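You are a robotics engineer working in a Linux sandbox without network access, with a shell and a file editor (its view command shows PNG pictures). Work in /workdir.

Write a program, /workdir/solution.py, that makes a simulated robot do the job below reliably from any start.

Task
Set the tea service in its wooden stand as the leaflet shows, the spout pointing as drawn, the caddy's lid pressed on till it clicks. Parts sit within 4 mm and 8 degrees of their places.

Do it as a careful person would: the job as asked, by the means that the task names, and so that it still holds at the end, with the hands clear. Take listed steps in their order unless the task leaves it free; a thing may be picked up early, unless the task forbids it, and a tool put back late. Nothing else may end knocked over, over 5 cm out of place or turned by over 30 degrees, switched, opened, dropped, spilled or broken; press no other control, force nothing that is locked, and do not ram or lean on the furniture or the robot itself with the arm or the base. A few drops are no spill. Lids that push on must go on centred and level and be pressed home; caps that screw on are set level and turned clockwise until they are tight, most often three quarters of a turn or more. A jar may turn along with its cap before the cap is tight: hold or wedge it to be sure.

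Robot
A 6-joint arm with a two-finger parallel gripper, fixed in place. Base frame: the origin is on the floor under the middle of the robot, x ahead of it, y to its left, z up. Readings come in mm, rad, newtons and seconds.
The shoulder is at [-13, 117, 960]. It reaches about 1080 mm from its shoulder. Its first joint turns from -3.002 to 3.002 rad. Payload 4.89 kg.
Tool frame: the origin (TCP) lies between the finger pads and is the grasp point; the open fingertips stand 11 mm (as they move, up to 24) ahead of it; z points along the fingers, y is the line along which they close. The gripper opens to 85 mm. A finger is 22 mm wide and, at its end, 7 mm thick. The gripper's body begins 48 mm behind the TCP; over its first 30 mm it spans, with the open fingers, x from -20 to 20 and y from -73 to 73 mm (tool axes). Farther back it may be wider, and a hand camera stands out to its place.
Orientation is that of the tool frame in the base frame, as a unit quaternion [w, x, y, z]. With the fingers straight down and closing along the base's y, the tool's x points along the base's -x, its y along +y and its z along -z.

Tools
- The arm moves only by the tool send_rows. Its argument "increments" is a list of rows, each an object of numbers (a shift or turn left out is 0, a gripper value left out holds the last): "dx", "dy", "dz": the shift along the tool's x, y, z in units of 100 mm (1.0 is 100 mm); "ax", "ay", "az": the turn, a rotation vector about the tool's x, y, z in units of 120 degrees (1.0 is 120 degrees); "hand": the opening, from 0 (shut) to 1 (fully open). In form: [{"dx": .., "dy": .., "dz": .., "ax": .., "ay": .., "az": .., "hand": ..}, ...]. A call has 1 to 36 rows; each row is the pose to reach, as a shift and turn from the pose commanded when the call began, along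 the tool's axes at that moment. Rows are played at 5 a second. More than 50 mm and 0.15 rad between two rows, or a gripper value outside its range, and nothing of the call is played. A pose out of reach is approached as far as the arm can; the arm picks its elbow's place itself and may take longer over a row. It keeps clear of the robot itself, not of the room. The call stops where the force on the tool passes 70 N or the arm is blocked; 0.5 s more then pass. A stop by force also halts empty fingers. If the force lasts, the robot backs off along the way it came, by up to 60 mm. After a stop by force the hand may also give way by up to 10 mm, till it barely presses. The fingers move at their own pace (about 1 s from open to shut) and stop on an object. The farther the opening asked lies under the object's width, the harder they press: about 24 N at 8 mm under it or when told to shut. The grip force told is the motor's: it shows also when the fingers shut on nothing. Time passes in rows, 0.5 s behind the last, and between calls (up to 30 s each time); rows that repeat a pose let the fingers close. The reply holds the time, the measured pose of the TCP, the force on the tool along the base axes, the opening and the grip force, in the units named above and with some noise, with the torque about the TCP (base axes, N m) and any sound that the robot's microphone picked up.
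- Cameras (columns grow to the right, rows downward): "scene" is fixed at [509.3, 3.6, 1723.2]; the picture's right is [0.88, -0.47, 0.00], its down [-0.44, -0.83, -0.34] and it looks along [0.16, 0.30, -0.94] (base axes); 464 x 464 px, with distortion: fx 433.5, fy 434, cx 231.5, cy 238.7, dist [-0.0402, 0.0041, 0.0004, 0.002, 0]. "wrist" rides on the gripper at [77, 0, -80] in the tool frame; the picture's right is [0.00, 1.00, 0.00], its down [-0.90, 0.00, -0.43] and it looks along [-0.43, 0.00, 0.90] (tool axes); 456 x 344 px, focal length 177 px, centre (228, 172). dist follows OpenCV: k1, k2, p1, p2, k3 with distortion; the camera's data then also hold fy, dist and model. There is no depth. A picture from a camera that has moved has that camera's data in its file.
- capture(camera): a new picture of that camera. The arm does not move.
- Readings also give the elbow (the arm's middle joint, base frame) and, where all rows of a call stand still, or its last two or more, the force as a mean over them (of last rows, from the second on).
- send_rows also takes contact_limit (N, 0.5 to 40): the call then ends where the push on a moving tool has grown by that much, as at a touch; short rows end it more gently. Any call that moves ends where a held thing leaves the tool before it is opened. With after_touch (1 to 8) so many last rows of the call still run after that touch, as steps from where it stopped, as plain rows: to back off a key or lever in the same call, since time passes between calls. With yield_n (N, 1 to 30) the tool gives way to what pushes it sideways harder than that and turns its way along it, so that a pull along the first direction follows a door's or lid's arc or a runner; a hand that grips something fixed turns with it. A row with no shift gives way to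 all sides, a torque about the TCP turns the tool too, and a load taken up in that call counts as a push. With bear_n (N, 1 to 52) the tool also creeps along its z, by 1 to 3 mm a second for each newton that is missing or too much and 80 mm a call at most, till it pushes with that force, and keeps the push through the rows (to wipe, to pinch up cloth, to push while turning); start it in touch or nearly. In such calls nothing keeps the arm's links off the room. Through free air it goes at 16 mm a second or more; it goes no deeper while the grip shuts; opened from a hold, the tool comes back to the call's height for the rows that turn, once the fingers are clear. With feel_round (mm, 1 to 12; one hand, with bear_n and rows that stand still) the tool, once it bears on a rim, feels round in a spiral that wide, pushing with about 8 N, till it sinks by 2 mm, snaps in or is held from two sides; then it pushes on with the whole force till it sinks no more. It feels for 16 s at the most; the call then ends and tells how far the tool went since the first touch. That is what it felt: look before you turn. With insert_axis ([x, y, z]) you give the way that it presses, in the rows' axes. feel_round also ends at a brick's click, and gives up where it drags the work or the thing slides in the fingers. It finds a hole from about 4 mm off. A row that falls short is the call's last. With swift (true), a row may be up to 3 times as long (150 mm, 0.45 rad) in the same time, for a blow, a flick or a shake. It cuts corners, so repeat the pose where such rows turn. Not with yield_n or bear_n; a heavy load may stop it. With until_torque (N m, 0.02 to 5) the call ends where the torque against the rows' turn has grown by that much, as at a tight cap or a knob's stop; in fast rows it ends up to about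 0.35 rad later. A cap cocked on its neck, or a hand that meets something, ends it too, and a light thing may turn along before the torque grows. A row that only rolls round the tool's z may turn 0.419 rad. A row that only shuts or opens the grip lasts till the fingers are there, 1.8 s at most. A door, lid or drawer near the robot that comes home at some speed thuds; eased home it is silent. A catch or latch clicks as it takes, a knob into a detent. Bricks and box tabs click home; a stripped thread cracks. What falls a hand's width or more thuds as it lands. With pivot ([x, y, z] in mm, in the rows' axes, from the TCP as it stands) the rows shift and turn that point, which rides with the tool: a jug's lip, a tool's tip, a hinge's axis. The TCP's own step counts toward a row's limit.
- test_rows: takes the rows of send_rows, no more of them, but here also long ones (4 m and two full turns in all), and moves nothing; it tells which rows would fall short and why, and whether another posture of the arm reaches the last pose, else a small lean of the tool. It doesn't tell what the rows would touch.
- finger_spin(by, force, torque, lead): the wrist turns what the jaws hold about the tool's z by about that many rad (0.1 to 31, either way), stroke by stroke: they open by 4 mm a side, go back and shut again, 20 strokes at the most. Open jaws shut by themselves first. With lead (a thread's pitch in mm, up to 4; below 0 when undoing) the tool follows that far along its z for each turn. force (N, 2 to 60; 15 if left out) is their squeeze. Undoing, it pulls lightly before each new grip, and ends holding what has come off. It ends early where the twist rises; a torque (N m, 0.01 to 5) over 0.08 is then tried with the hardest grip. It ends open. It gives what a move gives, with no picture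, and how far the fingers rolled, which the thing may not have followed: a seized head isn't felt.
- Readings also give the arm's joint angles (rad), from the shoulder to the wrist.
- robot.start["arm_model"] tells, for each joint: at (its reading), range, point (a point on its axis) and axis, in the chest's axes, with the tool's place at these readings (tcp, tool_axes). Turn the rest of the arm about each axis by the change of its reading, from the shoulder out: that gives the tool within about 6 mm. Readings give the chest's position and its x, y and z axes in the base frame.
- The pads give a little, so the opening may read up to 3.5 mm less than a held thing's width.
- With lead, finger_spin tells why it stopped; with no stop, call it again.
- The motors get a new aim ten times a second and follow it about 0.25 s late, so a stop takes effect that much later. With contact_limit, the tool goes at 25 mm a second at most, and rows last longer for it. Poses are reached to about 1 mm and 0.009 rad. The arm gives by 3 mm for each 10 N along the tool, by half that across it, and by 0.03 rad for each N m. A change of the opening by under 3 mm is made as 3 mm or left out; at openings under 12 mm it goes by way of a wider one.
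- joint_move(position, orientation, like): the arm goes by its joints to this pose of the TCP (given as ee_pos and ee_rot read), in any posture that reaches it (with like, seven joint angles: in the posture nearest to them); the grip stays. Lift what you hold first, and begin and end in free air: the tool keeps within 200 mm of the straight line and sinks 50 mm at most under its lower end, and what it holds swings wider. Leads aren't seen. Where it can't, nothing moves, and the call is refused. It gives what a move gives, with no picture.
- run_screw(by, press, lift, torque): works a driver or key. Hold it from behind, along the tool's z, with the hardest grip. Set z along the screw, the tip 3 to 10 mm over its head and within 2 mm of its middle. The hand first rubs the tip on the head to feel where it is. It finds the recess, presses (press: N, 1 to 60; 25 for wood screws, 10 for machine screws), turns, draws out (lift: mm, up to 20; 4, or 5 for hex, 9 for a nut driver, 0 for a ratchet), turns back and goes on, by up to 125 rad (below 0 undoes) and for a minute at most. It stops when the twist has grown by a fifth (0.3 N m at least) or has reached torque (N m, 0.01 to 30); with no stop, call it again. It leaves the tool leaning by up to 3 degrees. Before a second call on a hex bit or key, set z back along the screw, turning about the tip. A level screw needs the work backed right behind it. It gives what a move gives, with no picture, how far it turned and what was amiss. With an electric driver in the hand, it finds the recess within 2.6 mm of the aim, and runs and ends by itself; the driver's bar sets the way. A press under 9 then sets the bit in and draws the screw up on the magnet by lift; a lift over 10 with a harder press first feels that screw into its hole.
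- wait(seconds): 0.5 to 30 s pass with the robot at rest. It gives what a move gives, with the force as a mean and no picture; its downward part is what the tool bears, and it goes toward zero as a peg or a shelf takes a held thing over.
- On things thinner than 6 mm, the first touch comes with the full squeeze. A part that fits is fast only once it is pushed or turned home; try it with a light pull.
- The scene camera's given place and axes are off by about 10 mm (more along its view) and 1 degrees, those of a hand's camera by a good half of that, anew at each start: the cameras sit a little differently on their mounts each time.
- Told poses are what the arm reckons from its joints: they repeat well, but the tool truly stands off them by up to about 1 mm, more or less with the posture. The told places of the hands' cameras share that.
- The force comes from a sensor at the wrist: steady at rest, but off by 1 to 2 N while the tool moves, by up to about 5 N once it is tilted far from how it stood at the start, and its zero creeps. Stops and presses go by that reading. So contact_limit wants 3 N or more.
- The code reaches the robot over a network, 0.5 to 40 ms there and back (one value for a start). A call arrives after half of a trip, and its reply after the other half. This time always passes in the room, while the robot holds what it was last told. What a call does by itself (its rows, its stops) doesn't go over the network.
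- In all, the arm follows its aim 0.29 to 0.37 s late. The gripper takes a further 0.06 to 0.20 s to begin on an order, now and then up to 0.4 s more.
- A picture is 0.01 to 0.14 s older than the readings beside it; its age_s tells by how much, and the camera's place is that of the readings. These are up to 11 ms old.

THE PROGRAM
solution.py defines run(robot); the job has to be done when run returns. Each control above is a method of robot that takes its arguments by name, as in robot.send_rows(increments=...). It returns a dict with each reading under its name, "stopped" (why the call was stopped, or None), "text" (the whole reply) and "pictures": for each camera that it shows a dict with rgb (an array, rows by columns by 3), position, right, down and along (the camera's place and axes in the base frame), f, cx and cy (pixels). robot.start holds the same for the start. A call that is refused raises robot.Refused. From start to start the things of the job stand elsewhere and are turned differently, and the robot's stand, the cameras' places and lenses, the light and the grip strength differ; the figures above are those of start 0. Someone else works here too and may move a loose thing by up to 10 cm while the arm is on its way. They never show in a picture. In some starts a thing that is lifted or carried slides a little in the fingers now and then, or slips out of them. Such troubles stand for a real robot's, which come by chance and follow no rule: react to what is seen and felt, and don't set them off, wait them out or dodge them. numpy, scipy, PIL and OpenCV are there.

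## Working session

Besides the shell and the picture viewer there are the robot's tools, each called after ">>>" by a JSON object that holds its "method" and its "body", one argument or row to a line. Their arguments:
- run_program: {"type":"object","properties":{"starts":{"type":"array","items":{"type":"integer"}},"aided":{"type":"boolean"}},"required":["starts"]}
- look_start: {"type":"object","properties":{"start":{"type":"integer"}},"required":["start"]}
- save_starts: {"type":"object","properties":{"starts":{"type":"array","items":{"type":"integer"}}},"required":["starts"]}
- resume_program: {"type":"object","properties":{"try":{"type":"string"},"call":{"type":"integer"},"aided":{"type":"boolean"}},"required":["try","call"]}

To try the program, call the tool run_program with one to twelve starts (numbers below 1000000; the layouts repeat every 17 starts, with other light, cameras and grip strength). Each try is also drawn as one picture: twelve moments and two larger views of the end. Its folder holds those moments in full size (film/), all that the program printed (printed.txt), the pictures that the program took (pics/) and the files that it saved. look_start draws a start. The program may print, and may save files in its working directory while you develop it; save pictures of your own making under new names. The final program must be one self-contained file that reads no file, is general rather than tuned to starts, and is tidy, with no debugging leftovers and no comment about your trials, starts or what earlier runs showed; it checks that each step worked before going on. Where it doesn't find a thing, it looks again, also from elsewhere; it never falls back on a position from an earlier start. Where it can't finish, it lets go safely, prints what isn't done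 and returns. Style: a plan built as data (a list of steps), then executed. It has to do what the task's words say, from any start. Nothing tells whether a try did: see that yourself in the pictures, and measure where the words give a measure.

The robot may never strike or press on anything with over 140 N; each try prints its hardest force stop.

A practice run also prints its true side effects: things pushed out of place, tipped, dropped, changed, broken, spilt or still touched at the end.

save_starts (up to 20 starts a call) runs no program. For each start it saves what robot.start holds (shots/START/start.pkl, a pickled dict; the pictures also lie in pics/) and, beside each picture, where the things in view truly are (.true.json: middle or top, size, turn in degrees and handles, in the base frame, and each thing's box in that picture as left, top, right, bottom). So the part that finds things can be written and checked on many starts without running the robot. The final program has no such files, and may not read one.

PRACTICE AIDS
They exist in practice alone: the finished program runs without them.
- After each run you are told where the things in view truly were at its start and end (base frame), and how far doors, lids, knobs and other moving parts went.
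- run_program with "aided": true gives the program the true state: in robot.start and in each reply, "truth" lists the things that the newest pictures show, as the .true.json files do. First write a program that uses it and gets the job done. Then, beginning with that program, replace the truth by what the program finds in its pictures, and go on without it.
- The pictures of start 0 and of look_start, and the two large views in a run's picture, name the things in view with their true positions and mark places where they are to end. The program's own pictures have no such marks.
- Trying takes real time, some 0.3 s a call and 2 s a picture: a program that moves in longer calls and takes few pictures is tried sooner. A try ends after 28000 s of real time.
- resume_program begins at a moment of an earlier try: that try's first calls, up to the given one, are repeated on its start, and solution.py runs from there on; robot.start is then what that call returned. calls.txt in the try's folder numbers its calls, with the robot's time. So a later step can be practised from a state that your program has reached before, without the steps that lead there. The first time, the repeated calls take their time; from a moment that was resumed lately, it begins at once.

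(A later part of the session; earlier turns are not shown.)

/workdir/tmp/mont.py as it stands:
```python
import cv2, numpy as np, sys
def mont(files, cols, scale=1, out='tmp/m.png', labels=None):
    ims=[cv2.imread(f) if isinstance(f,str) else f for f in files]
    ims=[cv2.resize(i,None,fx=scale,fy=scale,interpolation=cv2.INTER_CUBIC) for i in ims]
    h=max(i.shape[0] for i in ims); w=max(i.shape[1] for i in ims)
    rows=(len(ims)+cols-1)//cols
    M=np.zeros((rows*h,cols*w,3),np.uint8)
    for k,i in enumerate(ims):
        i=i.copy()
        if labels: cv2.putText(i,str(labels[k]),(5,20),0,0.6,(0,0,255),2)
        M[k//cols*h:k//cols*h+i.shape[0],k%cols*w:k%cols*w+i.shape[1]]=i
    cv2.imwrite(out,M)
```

View /workdir/tmp/m0.png

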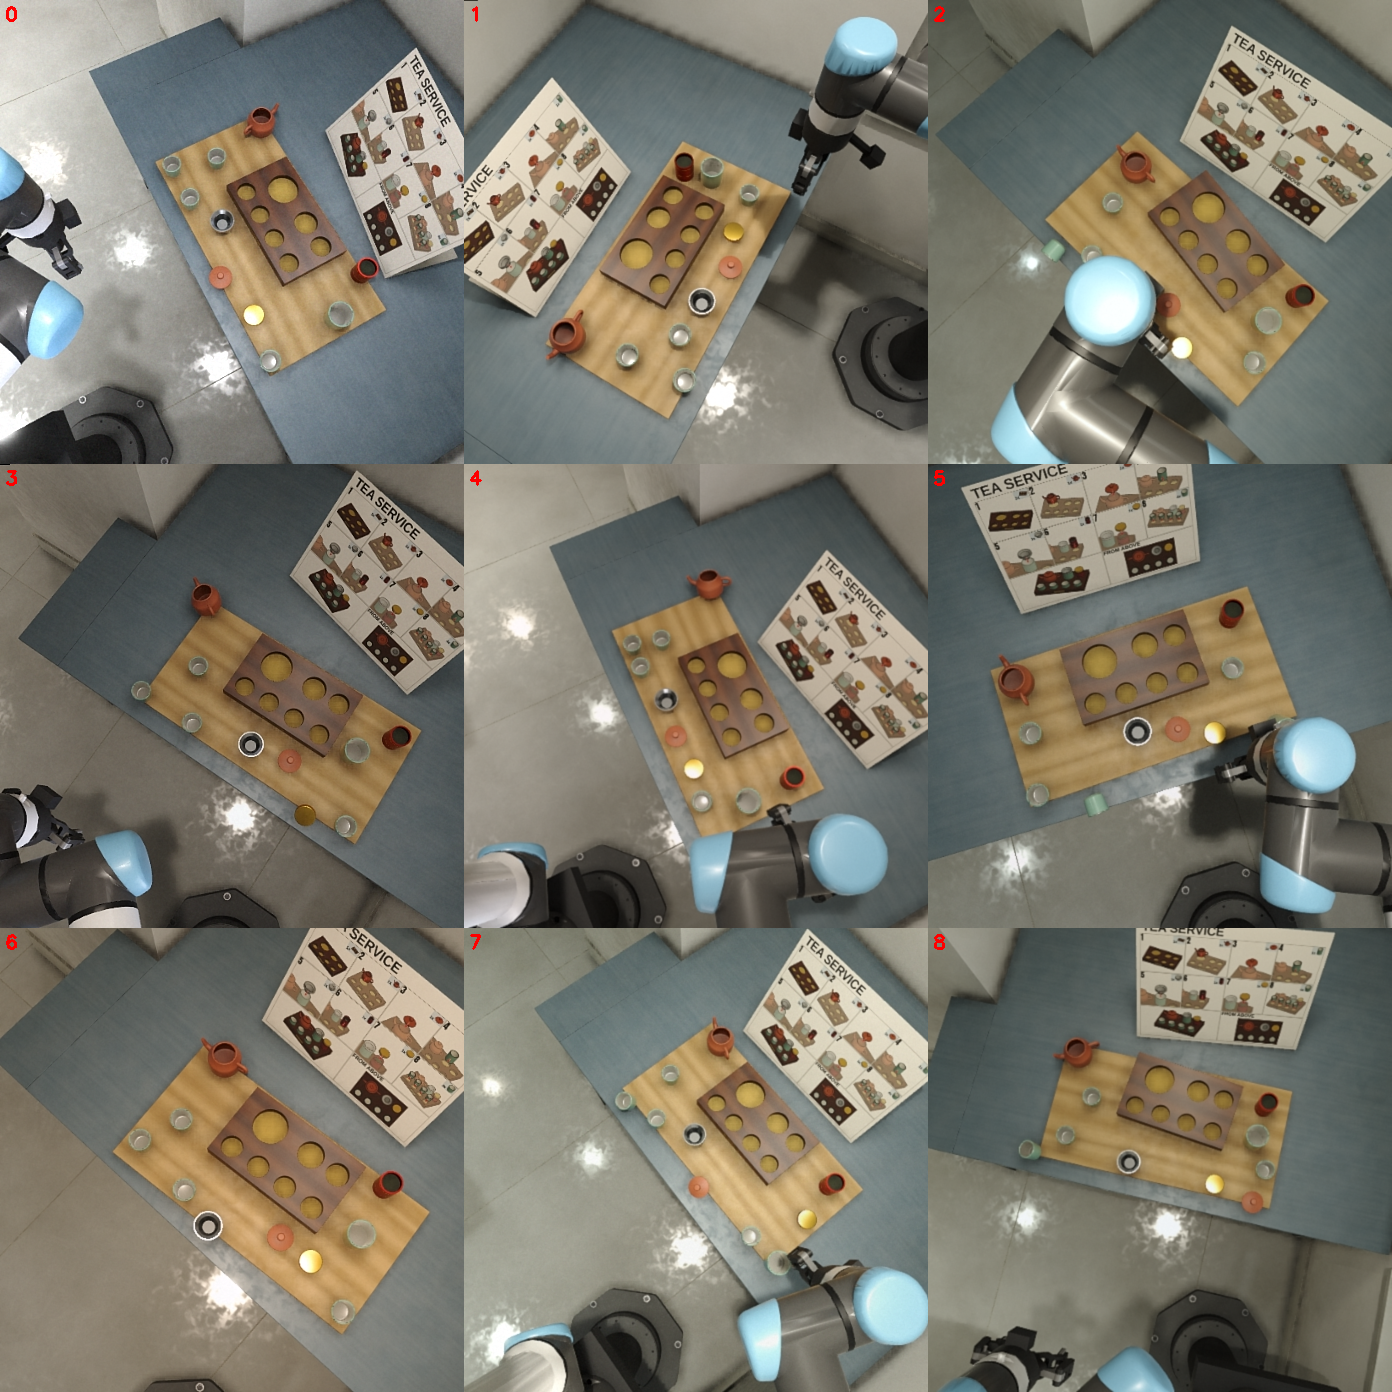

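View /workdir/tmp/m1.png

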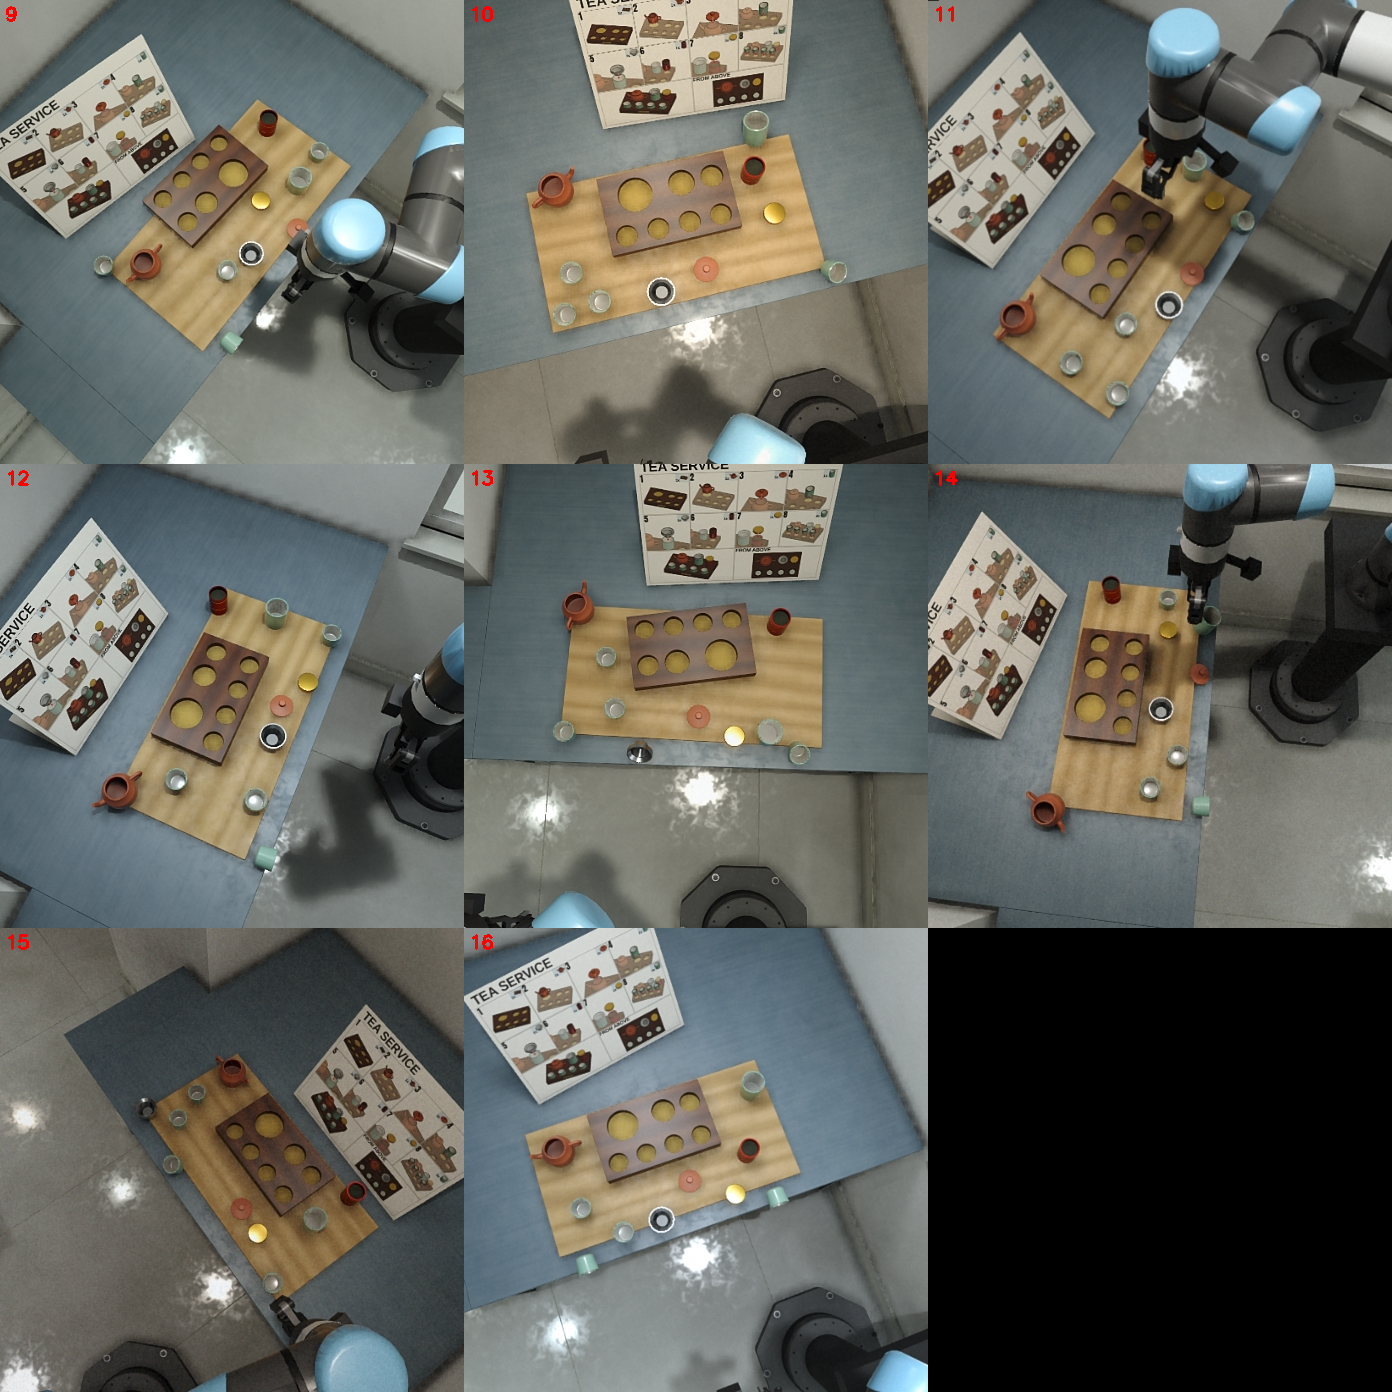

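View /workdir/tmp/m2.png

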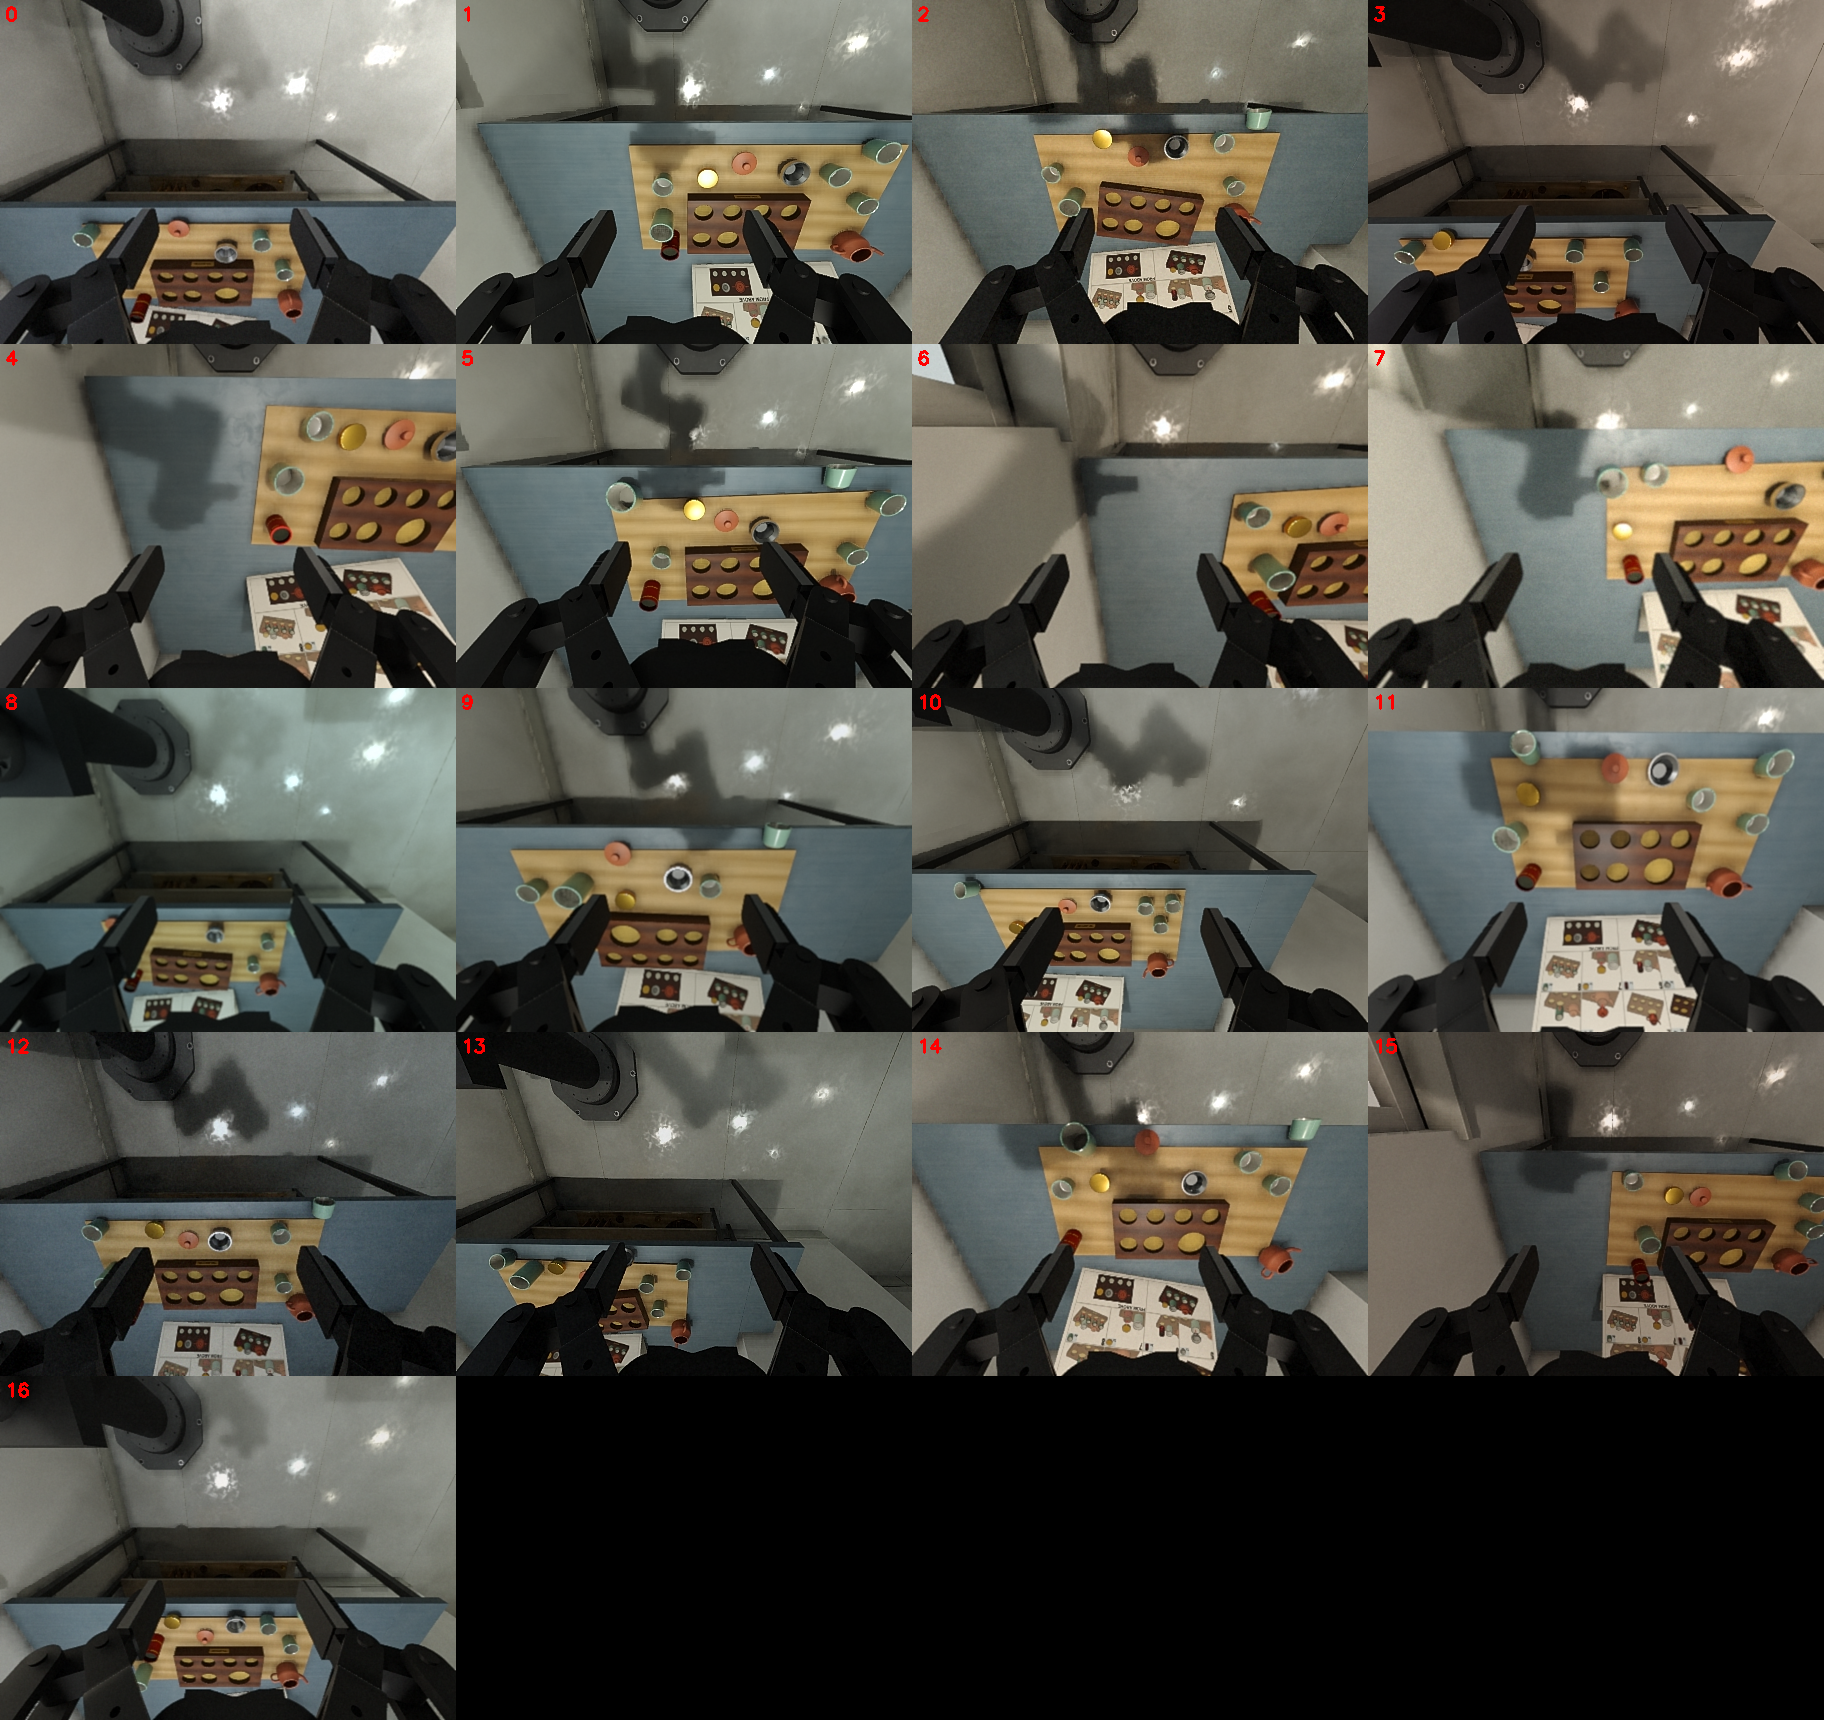

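>>> {"method": "save_starts", "body": {
  "starts": [17,18,19,20,21,22,23,24,25,26,27,28,29,30,31,32,33,34,36,47]
}}

```text
shots/17: start.pkl, pics/000_scene.true.json, pics/000_wrist.true.json
shots/18: start.pkl, pics/000_scene.true.json, pics/000_wrist.true.json
shots/19: start.pkl, pics/000_scene.true.json, pics/000_wrist.true.json
shots/20: start.pkl, pics/000_scene.true.json, pics/000_wrist.true.json
shots/21: start.pkl, pics/000_scene.true.json, pics/000_wrist.true.json
shots/22: start.pkl, pics/000_scene.true.json, pics/000_wrist.true.json
shots/23: start.pkl, pics/000_scene.true.json, pics/000_wrist.true.json
shots/24: start.pkl, pics/000_scene.true.json, pics/000_wrist.true.json
shots/25: start.pkl, pics/000_scene.true.json, pics/000_wrist.true.json
shots/26: start.pkl, pics/000_scene.true.json, pics/000_wrist.true.json
shots/27: start.pkl, pics/000_scene.true.json, pics/000_wrist.true.json
shots/28: start.pkl, pics/000_scene.true.json, pics/000_wrist.true.json
shots/29: start.pkl, pics/000_scene.true.json, pics/000_wrist.true.json
shots/30: start.pkl, pics/000_scene.true.json, pics/000_wrist.true.json
shots/31: start.pkl, pics/000_scene.true.json, pics/000_wrist.true.json
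shots/32: start.pkl, pics/000_scene.true.json, pics/000_wrist.true.json
shots/33: start.pkl, pics/000_scene.true.json, pics/000_wrist.true.json
shots/34: start.pkl, pics/000_scene.true.json, pics/000_wrist.true.json
shots/36: start.pkl, pics/000_scene.true.json, pics/000_wrist.true.json
shots/47: start.pkl, pics/000_scene.true.json, pics/000_wrist.true.json
```

```bash
cd /workdir; python3 -c "
import json,pickle,os
for i in sorted(map(int,os.listdir('shots')),key=lambda i:(i%17,i)):
    d=pickle.load(open(f'shots/{i}/start.pkl','rb'))
    T={}
    for c in ['scene','wrist']:
        for t in json.load(open(f'shots/{i}/pics/000_{c}.true.json'))['things']:
            T[(t['name'],tuple(t['centre']))]=t
    print(i,d['ee_pos'],d['pictures']['scene']['position'],[(t['centre'],t['yaw']) for t in T.values() if 'stand' in t['name']])
    for t in T.values():
        if t['tilt']: print('     ',t['name'],t['centre'],t['yaw'],t['tilt'],t['foot_top_z'])
"
python3 -c "
import cv2
i=cv2.imread('shots/13/pics/000_scene.png')[0:130,160:390]
j=cv2.imread('shots/10/pics/000_scene.png')[0:130,100:330]
import numpy as np
cv2.imwrite('tmp/l.png',cv2.resize(np.vstack([i,j]),None,fx=5,fy=5,interpolation=cv2.INTER_CUBIC))"
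```

```text
0 [361.1, 347.3, 1010.5] [ 509.3    3.6 1723.2] [([805.0, 280.0, 760.0], -90.0)]
17 [559.6, 27.1, 1026.3] [ 407.8  189.4 1738.1] [([805.0, 280.0, 760.0], -90.0)]
34 [549.7, 109.5, 1038.2] [ 532.9  366.4 1773. ] [([805.0, 280.0, 760.0], -90.0)]
1 [564.4, 98.5, 1030.1] [ 540.5  568.7 1705.1] [([800.0, 248.0, 760.0], -90.0)]
18 [560.7, 2.6, 1098.8] [ 520.9  461.1 1734. ] [([800.0, 248.0, 760.0], -90.0)]
2 [525.4, 244.5, 1083.8] [ 525.2  188.8 1739.1] [([777.0, 255.0, 760.0], -99.0)]
      small tea cup [508.0, 501.0, 756.0] -79.0 87 [723.0, 789.0]
19 [398.5, 302.4, 1043.8] [ 483.1  185.7 1732.3] [([777.0, 255.0, 760.0], -99.0)]
      small tea cup [508.0, 501.0, 756.0] -79.0 87 [723.0, 789.0]
36 [278.2, 391.0, 1074.8] [ 501.8  219.5 1754.4] [([777.0, 255.0, 760.0], -99.0)]
      small tea cup [508.0, 501.0, 756.0] -79.0 87 [723.0, 789.0]
3 [269.7, 489.8, 1001.1] [ 481.7  232.5 1786. ] [([755.0, 280.0, 760.0], -90.0)]
      clay teapot [840.0, 588.0, 769.0] -122.0 18 [723.0, 816.0]
      caddy lid [538.0, 107.0, 751.0] -83.0 24 [731.0, 770.0]
20 [550.3, 178.4, 999.7] [ 400.5  402.8 1744.9] [([755.0, 280.0, 760.0], -90.0)]
      clay teapot [840.0, 588.0, 769.0] -122.0 18 [723.0, 816.0]
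      caddy lid [538.0, 107.0, 751.0] -83.0 24 [731.0, 770.0]
4 [560.0, -24.2, 1047.3] [ 431.4   38.2 1779.9] [([662.0, 338.0, 760.0], -92.0)]
      clay teapot [753.0, 643.0, 769.0] -33.0 18 [725.0, 814.0]
21 [253.1, 392.6, 1065.4] [ 233.2  524.  1744.2] [([662.0, 338.0, 760.0], -92.0)]
      clay teapot [753.0, 643.0, 769.0] -33.0 18 [725.0, 814.0]
5 [557.4, -65.2, 1021.1] [ 596.2   92.  1787.4] [([818.0, 70.0, 760.0], -88.0)]
      tea pitcher [602.0, -188.0, 772.0] 173.0 18 [732.0, 811.0]
      small tea cup [564.0, 228.0, 756.0] -84.0 86 [732.0, 780.0]
22 [528.8, -213.6, 1047.7] [ 514.9   97.6 1774.7] [([818.0, 70.0, 760.0], -88.0)]
      tea pitcher [602.0, -188.0, 772.0] 173.0 18 [732.0, 811.0]
      small tea cup [564.0, 228.0, 756.0] -84.0 86 [732.0, 780.0]
6 [530.5, -180.5, 991.8] [ 497.9  230.7 1843.7] [([757.0, 324.0, 760.0], -86.0)]
23 [281.2, 572.0, 1009.1] [ 403.5  160.7 1750.2] [([757.0, 324.0, 760.0], -86.0)]
7 [578.9, -44.6, 1037.9] [ 458.2  113.1 1775.2] [([776.0, 287.0, 760.0], -89.0)]
      small tea cup [545.0, 538.0, 759.0] 38.0 22 [729.0, 788.0]
      teapot lid [555.0, 247.0, 755.0] 83.0 19 [731.0, 779.0]
24 [594.5, 237.0, 1068.9] [ 280.8  378.6 2102.2] [([776.0, 287.0, 760.0], -89.0)]
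      small tea cup [545.0, 538.0, 759.0] 38.0 22 [729.0, 788.0]
      teapot lid [555.0, 247.0, 755.0] 83.0 19 [731.0, 779.0]
8 [201.1, 435.8, 1094.8] [ 441.8  273.  1832.8] [([759.0, 307.0, 760.0], -96.0)]
      small tea cup [551.0, 645.0, 759.0] 4.0 21 [732.0, 785.0]
25 [435.2, -66.0, 1013.7] [ 475.3  311.  1814.8] [([759.0, 307.0, 760.0], -96.0)]
      small tea cup [551.0, 645.0, 759.0] 4.0 21 [732.0, 785.0]
9 [477.2, 284.9, 1008.9] [ 512.1  474.  1762.2] [([799.0, 212.0, 760.0], 87.0)]
      small tea cup [509.0, 471.0, 756.0] -92.0 87 [725.0, 787.0]
26 [547.2, -271.7, 1067.7] [ 320.5  174.2 1810. ] [([799.0, 212.0, 760.0], 87.0)]
      small tea cup [509.0, 471.0, 756.0] -92.0 87 [725.0, 787.0]
10 [328.0, 497.7, 1090.5] [ 509.3  356.5 1788.4] [([755.0, 330.0, 760.0], -90.0)]
      tea pitcher [872.0, 108.0, 771.0] 107.0 17 [732.0, 811.0]
      small tea cup [534.0, 24.0, 759.0] 18.0 28 [730.0, 789.0]
27 [380.2, 484.6, 1075.3] [ 535.5  308.5 1790.8] [([755.0, 330.0, 760.0], -90.0)]
      tea pitcher [872.0, 108.0, 771.0] 107.0 17 [732.0, 811.0]
      small tea cup [534.0, 24.0, 759.0] 18.0 28 [730.0, 789.0]
11 [601.2, 139.8, 1075.3] [ 431.3  458.2 1720.1] [([705.0, 230.0, 760.0], -90.0)]
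      small tea cup [483.0, 11.0, 759.0] -104.0 27 [730.0, 789.0]
28 [617.3, 151.0, 1026.8] [ 343.6  593.3 2033.3] [([705.0, 230.0, 760.0], -90.0)]
      small tea cup [483.0, 11.0, 759.0] -104.0 27 [730.0, 789.0]
12 [392.7, 385.6, 1055.0] [ 546.9  692.3 1718.7] [([755.0, 330.0, 760.0], -90.0)]
      small tea cup [509.0, 609.0, 756.0] 100.0 86 [723.0, 789.0]
29 [177.4, 413.0, 1050.1] [ 409.6  372.2 1822.5] [([755.0, 330.0, 760.0], -90.0)]
      small tea cup [509.0, 609.0, 756.0] 100.0 86 [723.0, 789.0]
13 [296.1, 490.6, 1067.3] [ 508.5  191.1 1823.5] [([825.0, 210.0, 760.0], 99.0)]
      small tea cup [589.0, -39.0, 759.0] -165.0 25 [730.0, 788.0]
      tea strainer [582.0, 316.0, 755.0] -165.0 55 [720.0, 791.0]
30 [530.4, -104.2, 1012.8] [ 227.   304.7 2071.1] [([825.0, 210.0, 760.0], 99.0)]
      small tea cup [589.0, -39.0, 759.0] -165.0 25 [730.0, 788.0]
      tea strainer [582.0, 316.0, 755.0] -165.0 55 [720.0, 791.0]
47 [549.7, 261.6, 1043.2] [ 150.1  780.5 1346. ] [([825.0, 210.0, 760.0], 99.0)]
      small tea cup [589.0, -39.0, 759.0] -165.0 25 [730.0, 788.0]
      tea strainer [582.0, 316.0, 755.0] -165.0 55 [720.0, 791.0]
14 [522.7, 254.4, 1070.9] [ 548.3  693.8 1759.7] [([705.0, 330.0, 760.0], -90.0)]
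      clay teapot [796.0, 642.0, 768.0] -36.0 15 [726.0, 810.0]
      tea pitcher [481.0, 135.0, 772.0] 50.0 20 [730.0, 814.0]
      small tea cup [458.0, 594.0, 756.0] 111.0 86 [727.0, 785.0]
      teapot lid [483.0, 272.0, 755.0] -70.0 19 [730.0, 780.0]
31 [645.7, -34.8, 1058.9] [ 392.1  530.9 1808.1] [([705.0, 330.0, 760.0], -90.0)]
      clay teapot [796.0, 642.0, 768.0] -36.0 15 [726.0, 810.0]
      tea pitcher [481.0, 135.0, 772.0] 50.0 20 [730.0, 814.0]
      small tea cup [458.0, 594.0, 756.0] 111.0 86 [727.0, 785.0]
      teapot lid [483.0, 272.0, 755.0] -70.0 19 [730.0, 780.0]
15 [560.4, 4.8, 1095.2] [ 510.4  125.  1754.3] [([810.0, 337.0, 760.0], -91.0)]
      small tea cup [588.0, 460.0, 759.0] -59.0 22 [729.0, 788.0]
32 [484.3, -55.6, 1020.8] [ 501.7  326.2 1801.9] [([810.0, 337.0, 760.0], -91.0)]
      small tea cup [588.0, 460.0, 759.0] -59.0 22 [729.0, 788.0]
16 [261.9, 358.1, 1041.5] [ 492.   363.  1779.7] [([805.0, 330.0, 760.0], -90.0)]
      small tea cup [560.0, 573.0, 756.0] 87.0 86 [723.0, 789.0]
      small tea cup [560.0, 110.0, 756.0] -85.0 85 [723.0, 789.0]
33 [337.6, 315.3, 1066.8] [ 365.9  288.1 1695.4] [([805.0, 330.0, 760.0], -90.0)]
      small tea cup [560.0, 573.0, 756.0] 87.0 86 [723.0, 789.0]
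      small tea cup [560.0, 110.0, 756.0] -85.0 85 [723.0, 789.0]
```

View /workdir/tmp/l.png

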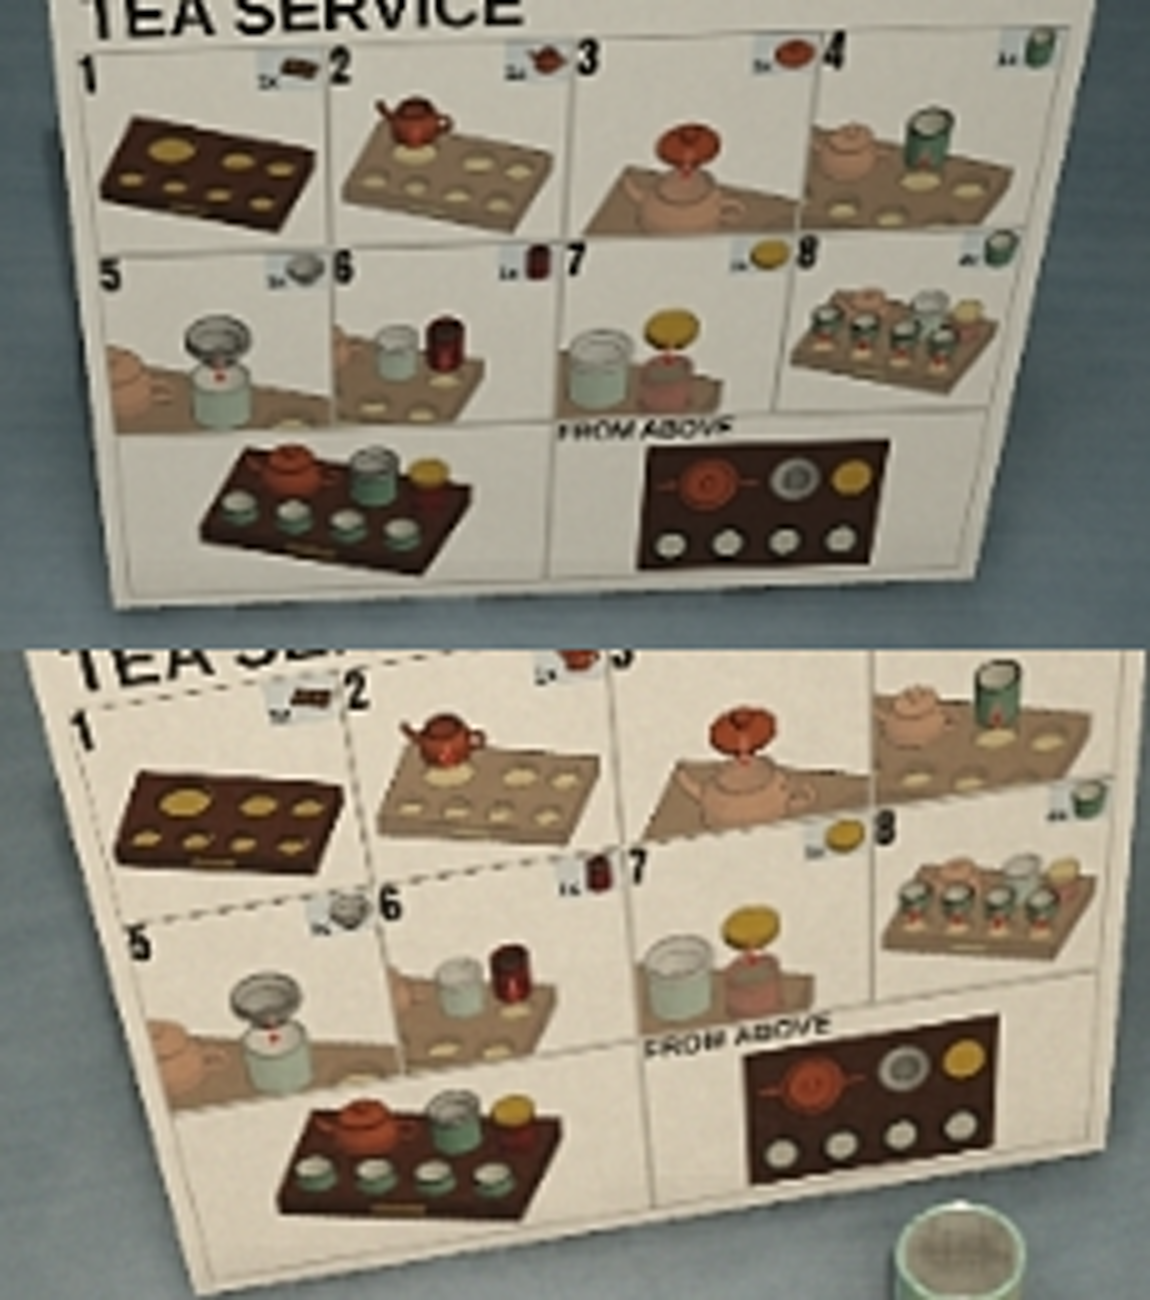

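```bash
cd /workdir; python3 -c "
import sys; sys.path.insert(0,'tmp')
from mont import *
L=[17,18,19,20,21,22,23,24,25,26,27,28,29,30,31,32,33,34,36,47]
mont([f'shots/{i}/pics/000_scene.png' for i in L[:12]],4,1,'tmp/m0.png',L[:12])
mont([f'shots/{i}/pics/000_scene.png' for i in L[12:]],4,1,'tmp/m1.png',L[12:])
"
python3 -c "
import json,pickle,os
for i in sorted(map(int,os.listdir('shots'))):
    d=pickle.load(open(f'shots/{i}/start.pkl','rb'))
    s=d['pictures']['scene'];w=d['pictures']['wrist']
    import numpy as np
    print(i,s['position'],s['along'],s['f'],s['rgb'].shape,s.get('model'),s.get('dist'),'|',np.round(w['position']-d['ee_pos'],1),w['along'],w['f'],d['arm_model']['point'][0])
"
```

```text
0 [ 509.3    3.6 1723.2] [ 0.1578  0.2966 -0.9419] 433.5 (464, 464, 3) radial [-0.0402  0.0041  0.0004  0.002   0.    ] | [-77.1   0.2  80.3] [ 4.308e-01 -8.000e-04 -9.025e-01] 177.3 [60.0, 0.0, 0.0]
1 [ 540.5  568.7 1705.1] [ 0.189  -0.3397 -0.9214] 448.1 (464, 464, 3) radial [-0.0402  0.0041  0.0004  0.002   0.    ] | [-76.5  -0.2  80.4] [ 4.280e-01 -2.000e-04 -9.038e-01] 177.3 [60.0, 0.0, 0.0]
2 [ 525.2  188.8 1739.1] [ 0.1541  0.148  -0.9769] 447.1 (464, 464, 3) radial [-0.0402  0.0041  0.0004  0.002   0.    ] | [-76.8  -0.3  80.4] [ 4.302e-01  3.000e-04 -9.027e-01] 177.3 [60.0, 0.0, 0.0]
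3 [ 481.7  232.5 1786. ] [ 0.1968  0.1334 -0.9713] 451.7 (464, 464, 3) radial [-0.0402  0.0041  0.0004  0.002   0.    ] | [-76.8  -0.2  80.3] [ 4.303e-01 -5.000e-04 -9.028e-01] 177.3 [60.0, 0.0, 0.0]
4 [ 431.4   38.2 1779.9] [ 0.135   0.2769 -0.9514] 433.4 (464, 464, 3) radial [-0.0402  0.0041  0.0004  0.002   0.    ] | [-77.2   0.1  80.1] [ 4.298e-01  2.000e-04 -9.029e-01] 177.3 [60.0, 0.0, 0.0]
5 [ 596.2   92.  1787.4] [ 0.1419 -0.0425 -0.989 ] 493.7 (464, 464, 3) radial [-0.0402  0.0041  0.0004  0.002   0.    ] | [-77.   -0.3  79.8] [ 0.4316  0.0012 -0.902 ] 177.3 [60.0, 0.0, 0.0]
6 [ 497.9  230.7 1843.7] [ 0.1641  0.1467 -0.9755] 541.8 (464, 464, 3) radial [-0.0402  0.0041  0.0004  0.002   0.    ] | [-76.8   0.5  80.1] [ 4.303e-01 -7.000e-04 -9.027e-01] 177.3 [60.0, 0.0, 0.0]
7 [ 458.2  113.1 1775.2] [ 0.1165  0.1543 -0.9811] 409.2 (464, 464, 3) radial [-0.0402  0.0041  0.0004  0.002   0.    ] | [-76.6   0.2  80.1] [ 0.4298 -0.0011 -0.9029] 177.3 [60.0, 0.0, 0.0]
8 [ 441.8  273.  1832.8] [ 0.131   0.0294 -0.991 ] 435.6 (464, 464, 3) radial [-0.0402  0.0041  0.0004  0.002   0.    ] | [-77.1   0.2  80.2] [ 4.289e-01 -9.000e-04 -9.033e-01] 177.3 [60.0, 0.0, 0.0]
9 [ 512.1  474.  1762.2] [ 0.1555 -0.1958 -0.9682] 427.6 (464, 464, 3) radial [-0.0402  0.0041  0.0004  0.002   0.    ] | [-76.2  -0.4  80.2] [ 4.287e-01  3.000e-04 -9.035e-01] 177.3 [60.0, 0.0, 0.0]
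10 [ 509.3  356.5 1788.4] [ 0.1737 -0.0456 -0.9837] 492.7 (464, 464, 3) radial [-0.0402  0.0041  0.0004  0.002   0.    ] | [-77.2  -0.3  80.2] [ 4.298e-01 -6.000e-04 -9.029e-01] 177.3 [60.0, 0.0, 0.0]
11 [ 431.3  458.2 1720.1] [ 0.1826 -0.2771 -0.9433] 451.8 (464, 464, 3) radial [-0.0402  0.0041  0.0004  0.002   0.    ] | [-77.1   0.3  80.1] [ 0.4304  0.0013 -0.9027] 177.3 [60.0, 0.0, 0.0]
12 [ 546.9  692.3 1718.7] [ 0.1511 -0.3582 -0.9213] 465.4 (464, 464, 3) radial [-0.0402  0.0041  0.0004  0.002   0.    ] | [-77.   -0.2  80.3] [ 4.301e-01  8.000e-04 -9.028e-01] 177.3 [60.0, 0.0, 0.0]
13 [ 508.5  191.1 1823.5] [ 0.1508  0.0052 -0.9885] 477.5 (464, 464, 3) radial [-0.0402  0.0041  0.0004  0.002   0.    ] | [-76.9  -0.2  80. ] [ 4.320e-01 -4.000e-04 -9.019e-01] 177.3 [60.0, 0.0, 0.0]
14 [ 548.3  693.8 1759.7] [ 0.0337 -0.316  -0.9481] 445.9 (464, 464, 3) radial [-0.0402  0.0041  0.0004  0.002   0.    ] | [-76.7   0.3  80.5] [ 4.292e-01 -4.000e-04 -9.032e-01] 177.3 [60.0, 0.0, 0.0]
15 [ 510.4  125.  1754.3] [ 0.1781  0.2287 -0.9571] 414.1 (464, 464, 3) radial [-0.0402  0.0041  0.0004  0.002   0.    ] | [-76.8  -0.2  80. ] [ 4.315e-01  1.000e-04 -9.022e-01] 177.3 [60.0, 0.0, 0.0]
16 [ 492.   363.  1779.7] [ 0.1945 -0.0698 -0.9784] 439.1 (464, 464, 3) radial [-0.0402  0.0041  0.0004  0.002   0.    ] | [-76.7   0.8  80.2] [ 4.320e-01  8.000e-04 -9.019e-01] 177.3 [60.0, 0.0, 0.0]
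17 [ 407.8  189.4 1738.1] [ 0.3093  0.117  -0.9437] 462.8 (464, 464, 3) radial [-0.0402  0.0041  0.0004  0.002   0.    ] | [-76.4  -0.1  80.2] [ 4.287e-01 -4.000e-04 -9.035e-01] 177.3 [60.0, 0.0, 0.0]
18 [ 520.9  461.1 1734. ] [ 0.1935 -0.1808 -0.9643] 473.2 (464, 464, 3) radial [-0.0402  0.0041  0.0004  0.002   0.    ] | [-77.2  -0.1  80.2] [ 4.297e-01 -6.000e-04 -9.029e-01] 177.3 [60.0, 0.0, 0.0]
19 [ 483.1  185.7 1732.3] [ 0.203   0.0943 -0.9746] 517.6 (464, 464, 3) radial [-0.0402  0.0041  0.0004  0.002   0.    ] | [-77.1   0.3  80.4] [ 4.284e-01  4.000e-04 -9.036e-01] 177.3 [60.0, 0.0, 0.0]
20 [ 400.5  402.8 1744.9] [ 0.2561 -0.0457 -0.9656] 447.5 (464, 464, 3) radial [-0.0402  0.0041  0.0004  0.002   0.    ] | [-76.5   0.   80.5] [ 0.4285 -0.001  -0.9035] 177.3 [60.0, 0.0, 0.0]
21 [ 233.2  524.  1744.2] [ 0.368  -0.1296 -0.9208] 482.5 (464, 464, 3) radial [-0.0402  0.0041  0.0004  0.002   0.    ] | [-76.9  -0.3  80. ] [ 4.301e-01 -3.000e-04 -9.028e-01] 177.3 [60.0, 0.0, 0.0]
22 [ 514.9   97.6 1774.7] [ 0.1869 -0.0984 -0.9774] 422.8 (464, 464, 3) radial [-0.0402  0.0041  0.0004  0.002   0.    ] | [-76.3   0.   80.4] [ 4.305e-01  4.000e-04 -9.026e-01] 177.3 [60.0, 0.0, 0.0]
23 [ 403.5  160.7 1750.2] [ 0.3042  0.1774 -0.9359] 516.7 (464, 464, 3) radial [-0.0402  0.0041  0.0004  0.002   0.    ] | [-77.1   0.2  80.4] [ 0.4277 -0.     -0.9039] 177.3 [60.0, 0.0, 0.0]
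24 [ 280.8  378.6 2102.2] [ 0.2555 -0.1057 -0.961 ] 579.3 (464, 464, 3) radial [-0.0402  0.0041  0.0004  0.002   0.    ] | [-76.7   0.   79.9] [ 4.302e-01  3.000e-04 -9.027e-01] 177.3 [60.0, 0.0, 0.0]
25 [ 475.3  311.  1814.8] [ 0.1452  0.013  -0.9893] 456.6 (464, 464, 3) radial [-0.0402  0.0041  0.0004  0.002   0.    ] | [-76.9  -0.2  80.4] [ 0.4289 -0.001  -0.9034] 177.3 [60.0, 0.0, 0.0]
26 [ 320.5  174.2 1810. ] [ 0.3256  0.0578 -0.9438] 496.6 (464, 464, 3) radial [-0.0402  0.0041  0.0004  0.002   0.    ] | [-77.2  -0.3  80.2] [ 4.311e-01 -2.000e-04 -9.023e-01] 177.3 [60.0, 0.0, 0.0]
27 [ 535.5  308.5 1790.8] [ 0.2103 -0.0095 -0.9776] 554.0 (464, 464, 3) radial [-0.0402  0.0041  0.0004  0.002   0.    ] | [-77.1   0.7  80.3] [ 4.290e-01 -7.000e-04 -9.033e-01] 177.3 [60.0, 0.0, 0.0]
28 [ 343.6  593.3 2033.3] [ 0.206  -0.3033 -0.9304] 603.9 (464, 464, 3) radial [-0.0402  0.0041  0.0004  0.002   0.    ] | [-76.3   0.1  80.3] [ 0.4305 -0.001  -0.9026] 177.3 [60.0, 0.0, 0.0]
29 [ 409.6  372.2 1822.5] [ 0.2214 -0.0291 -0.9747] 493.1 (464, 464, 3) radial [-0.0402  0.0041  0.0004  0.002   0.    ] | [-77.   -0.2  80. ] [ 4.313e-01 -7.000e-04 -9.022e-01] 177.3 [60.0, 0.0, 0.0]
30 [ 227.   304.7 2071.1] [ 0.3859 -0.0687 -0.92  ] 603.9 (464, 464, 3) radial [-0.0402  0.0041  0.0004  0.002   0.    ] | [-78.9   0.4  79.2] [ 0.4301 -0.0012 -0.9028] 177.3 [60.0, 0.0, 0.0]
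31 [ 392.1  530.9 1808.1] [ 0.1916 -0.1657 -0.9674] 417.2 (464, 464, 3) radial [-0.0402  0.0041  0.0004  0.002   0.    ] | [-76.7   0.5  80.4] [ 4.311e-01 -1.000e-04 -9.023e-01] 177.3 [60.0, 0.0, 0.0]
32 [ 501.7  326.2 1801.9] [ 0.1482  0.0301 -0.9885] 498.7 (464, 464, 3) radial [-0.0402  0.0041  0.0004  0.002   0.    ] | [-77.    0.2  79.9] [ 4.307e-01  1.000e-04 -9.025e-01] 177.3 [60.0, 0.0, 0.0]
33 [ 365.9  288.1 1695.4] [ 0.3525 -0.0128 -0.9357] 448.4 (464, 464, 3) radial [-0.0402  0.0041  0.0004  0.002   0.    ] | [-77.1  -0.1  79.9] [ 0.4286  0.0014 -0.9035] 177.3 [60.0, 0.0, 0.0]
34 [ 532.9  366.4 1773. ] [ 0.1632 -0.0176 -0.9864] 439.6 (464, 464, 3) radial [-0.0402  0.0041  0.0004  0.002   0.    ] | [-76.8   0.2  80.2] [ 4.311e-01  4.000e-04 -9.024e-01] 177.3 [60.0, 0.0, 0.0]
36 [ 501.8  219.5 1754.4] [ 0.1264  0.0977 -0.9872] 443.2 (464, 464, 3) radial [-0.0402  0.0041  0.0004  0.002   0.    ] | [-76.8   0.3  80.1] [ 0.4306 -0.0015 -0.9026] 177.3 [60.0, 0.0, 0.0]
47 [ 150.1  780.5 1346. ] [ 0.5848 -0.6163 -0.5275] 396.0 (464, 464, 3) radial [-0.0402  0.0041  0.0004  0.002   0.    ] | [-77.    0.3  80.2] [ 4.299e-01  4.000e-04 -9.029e-01] 177.3 [60.0, 0.0, 0.0]
```

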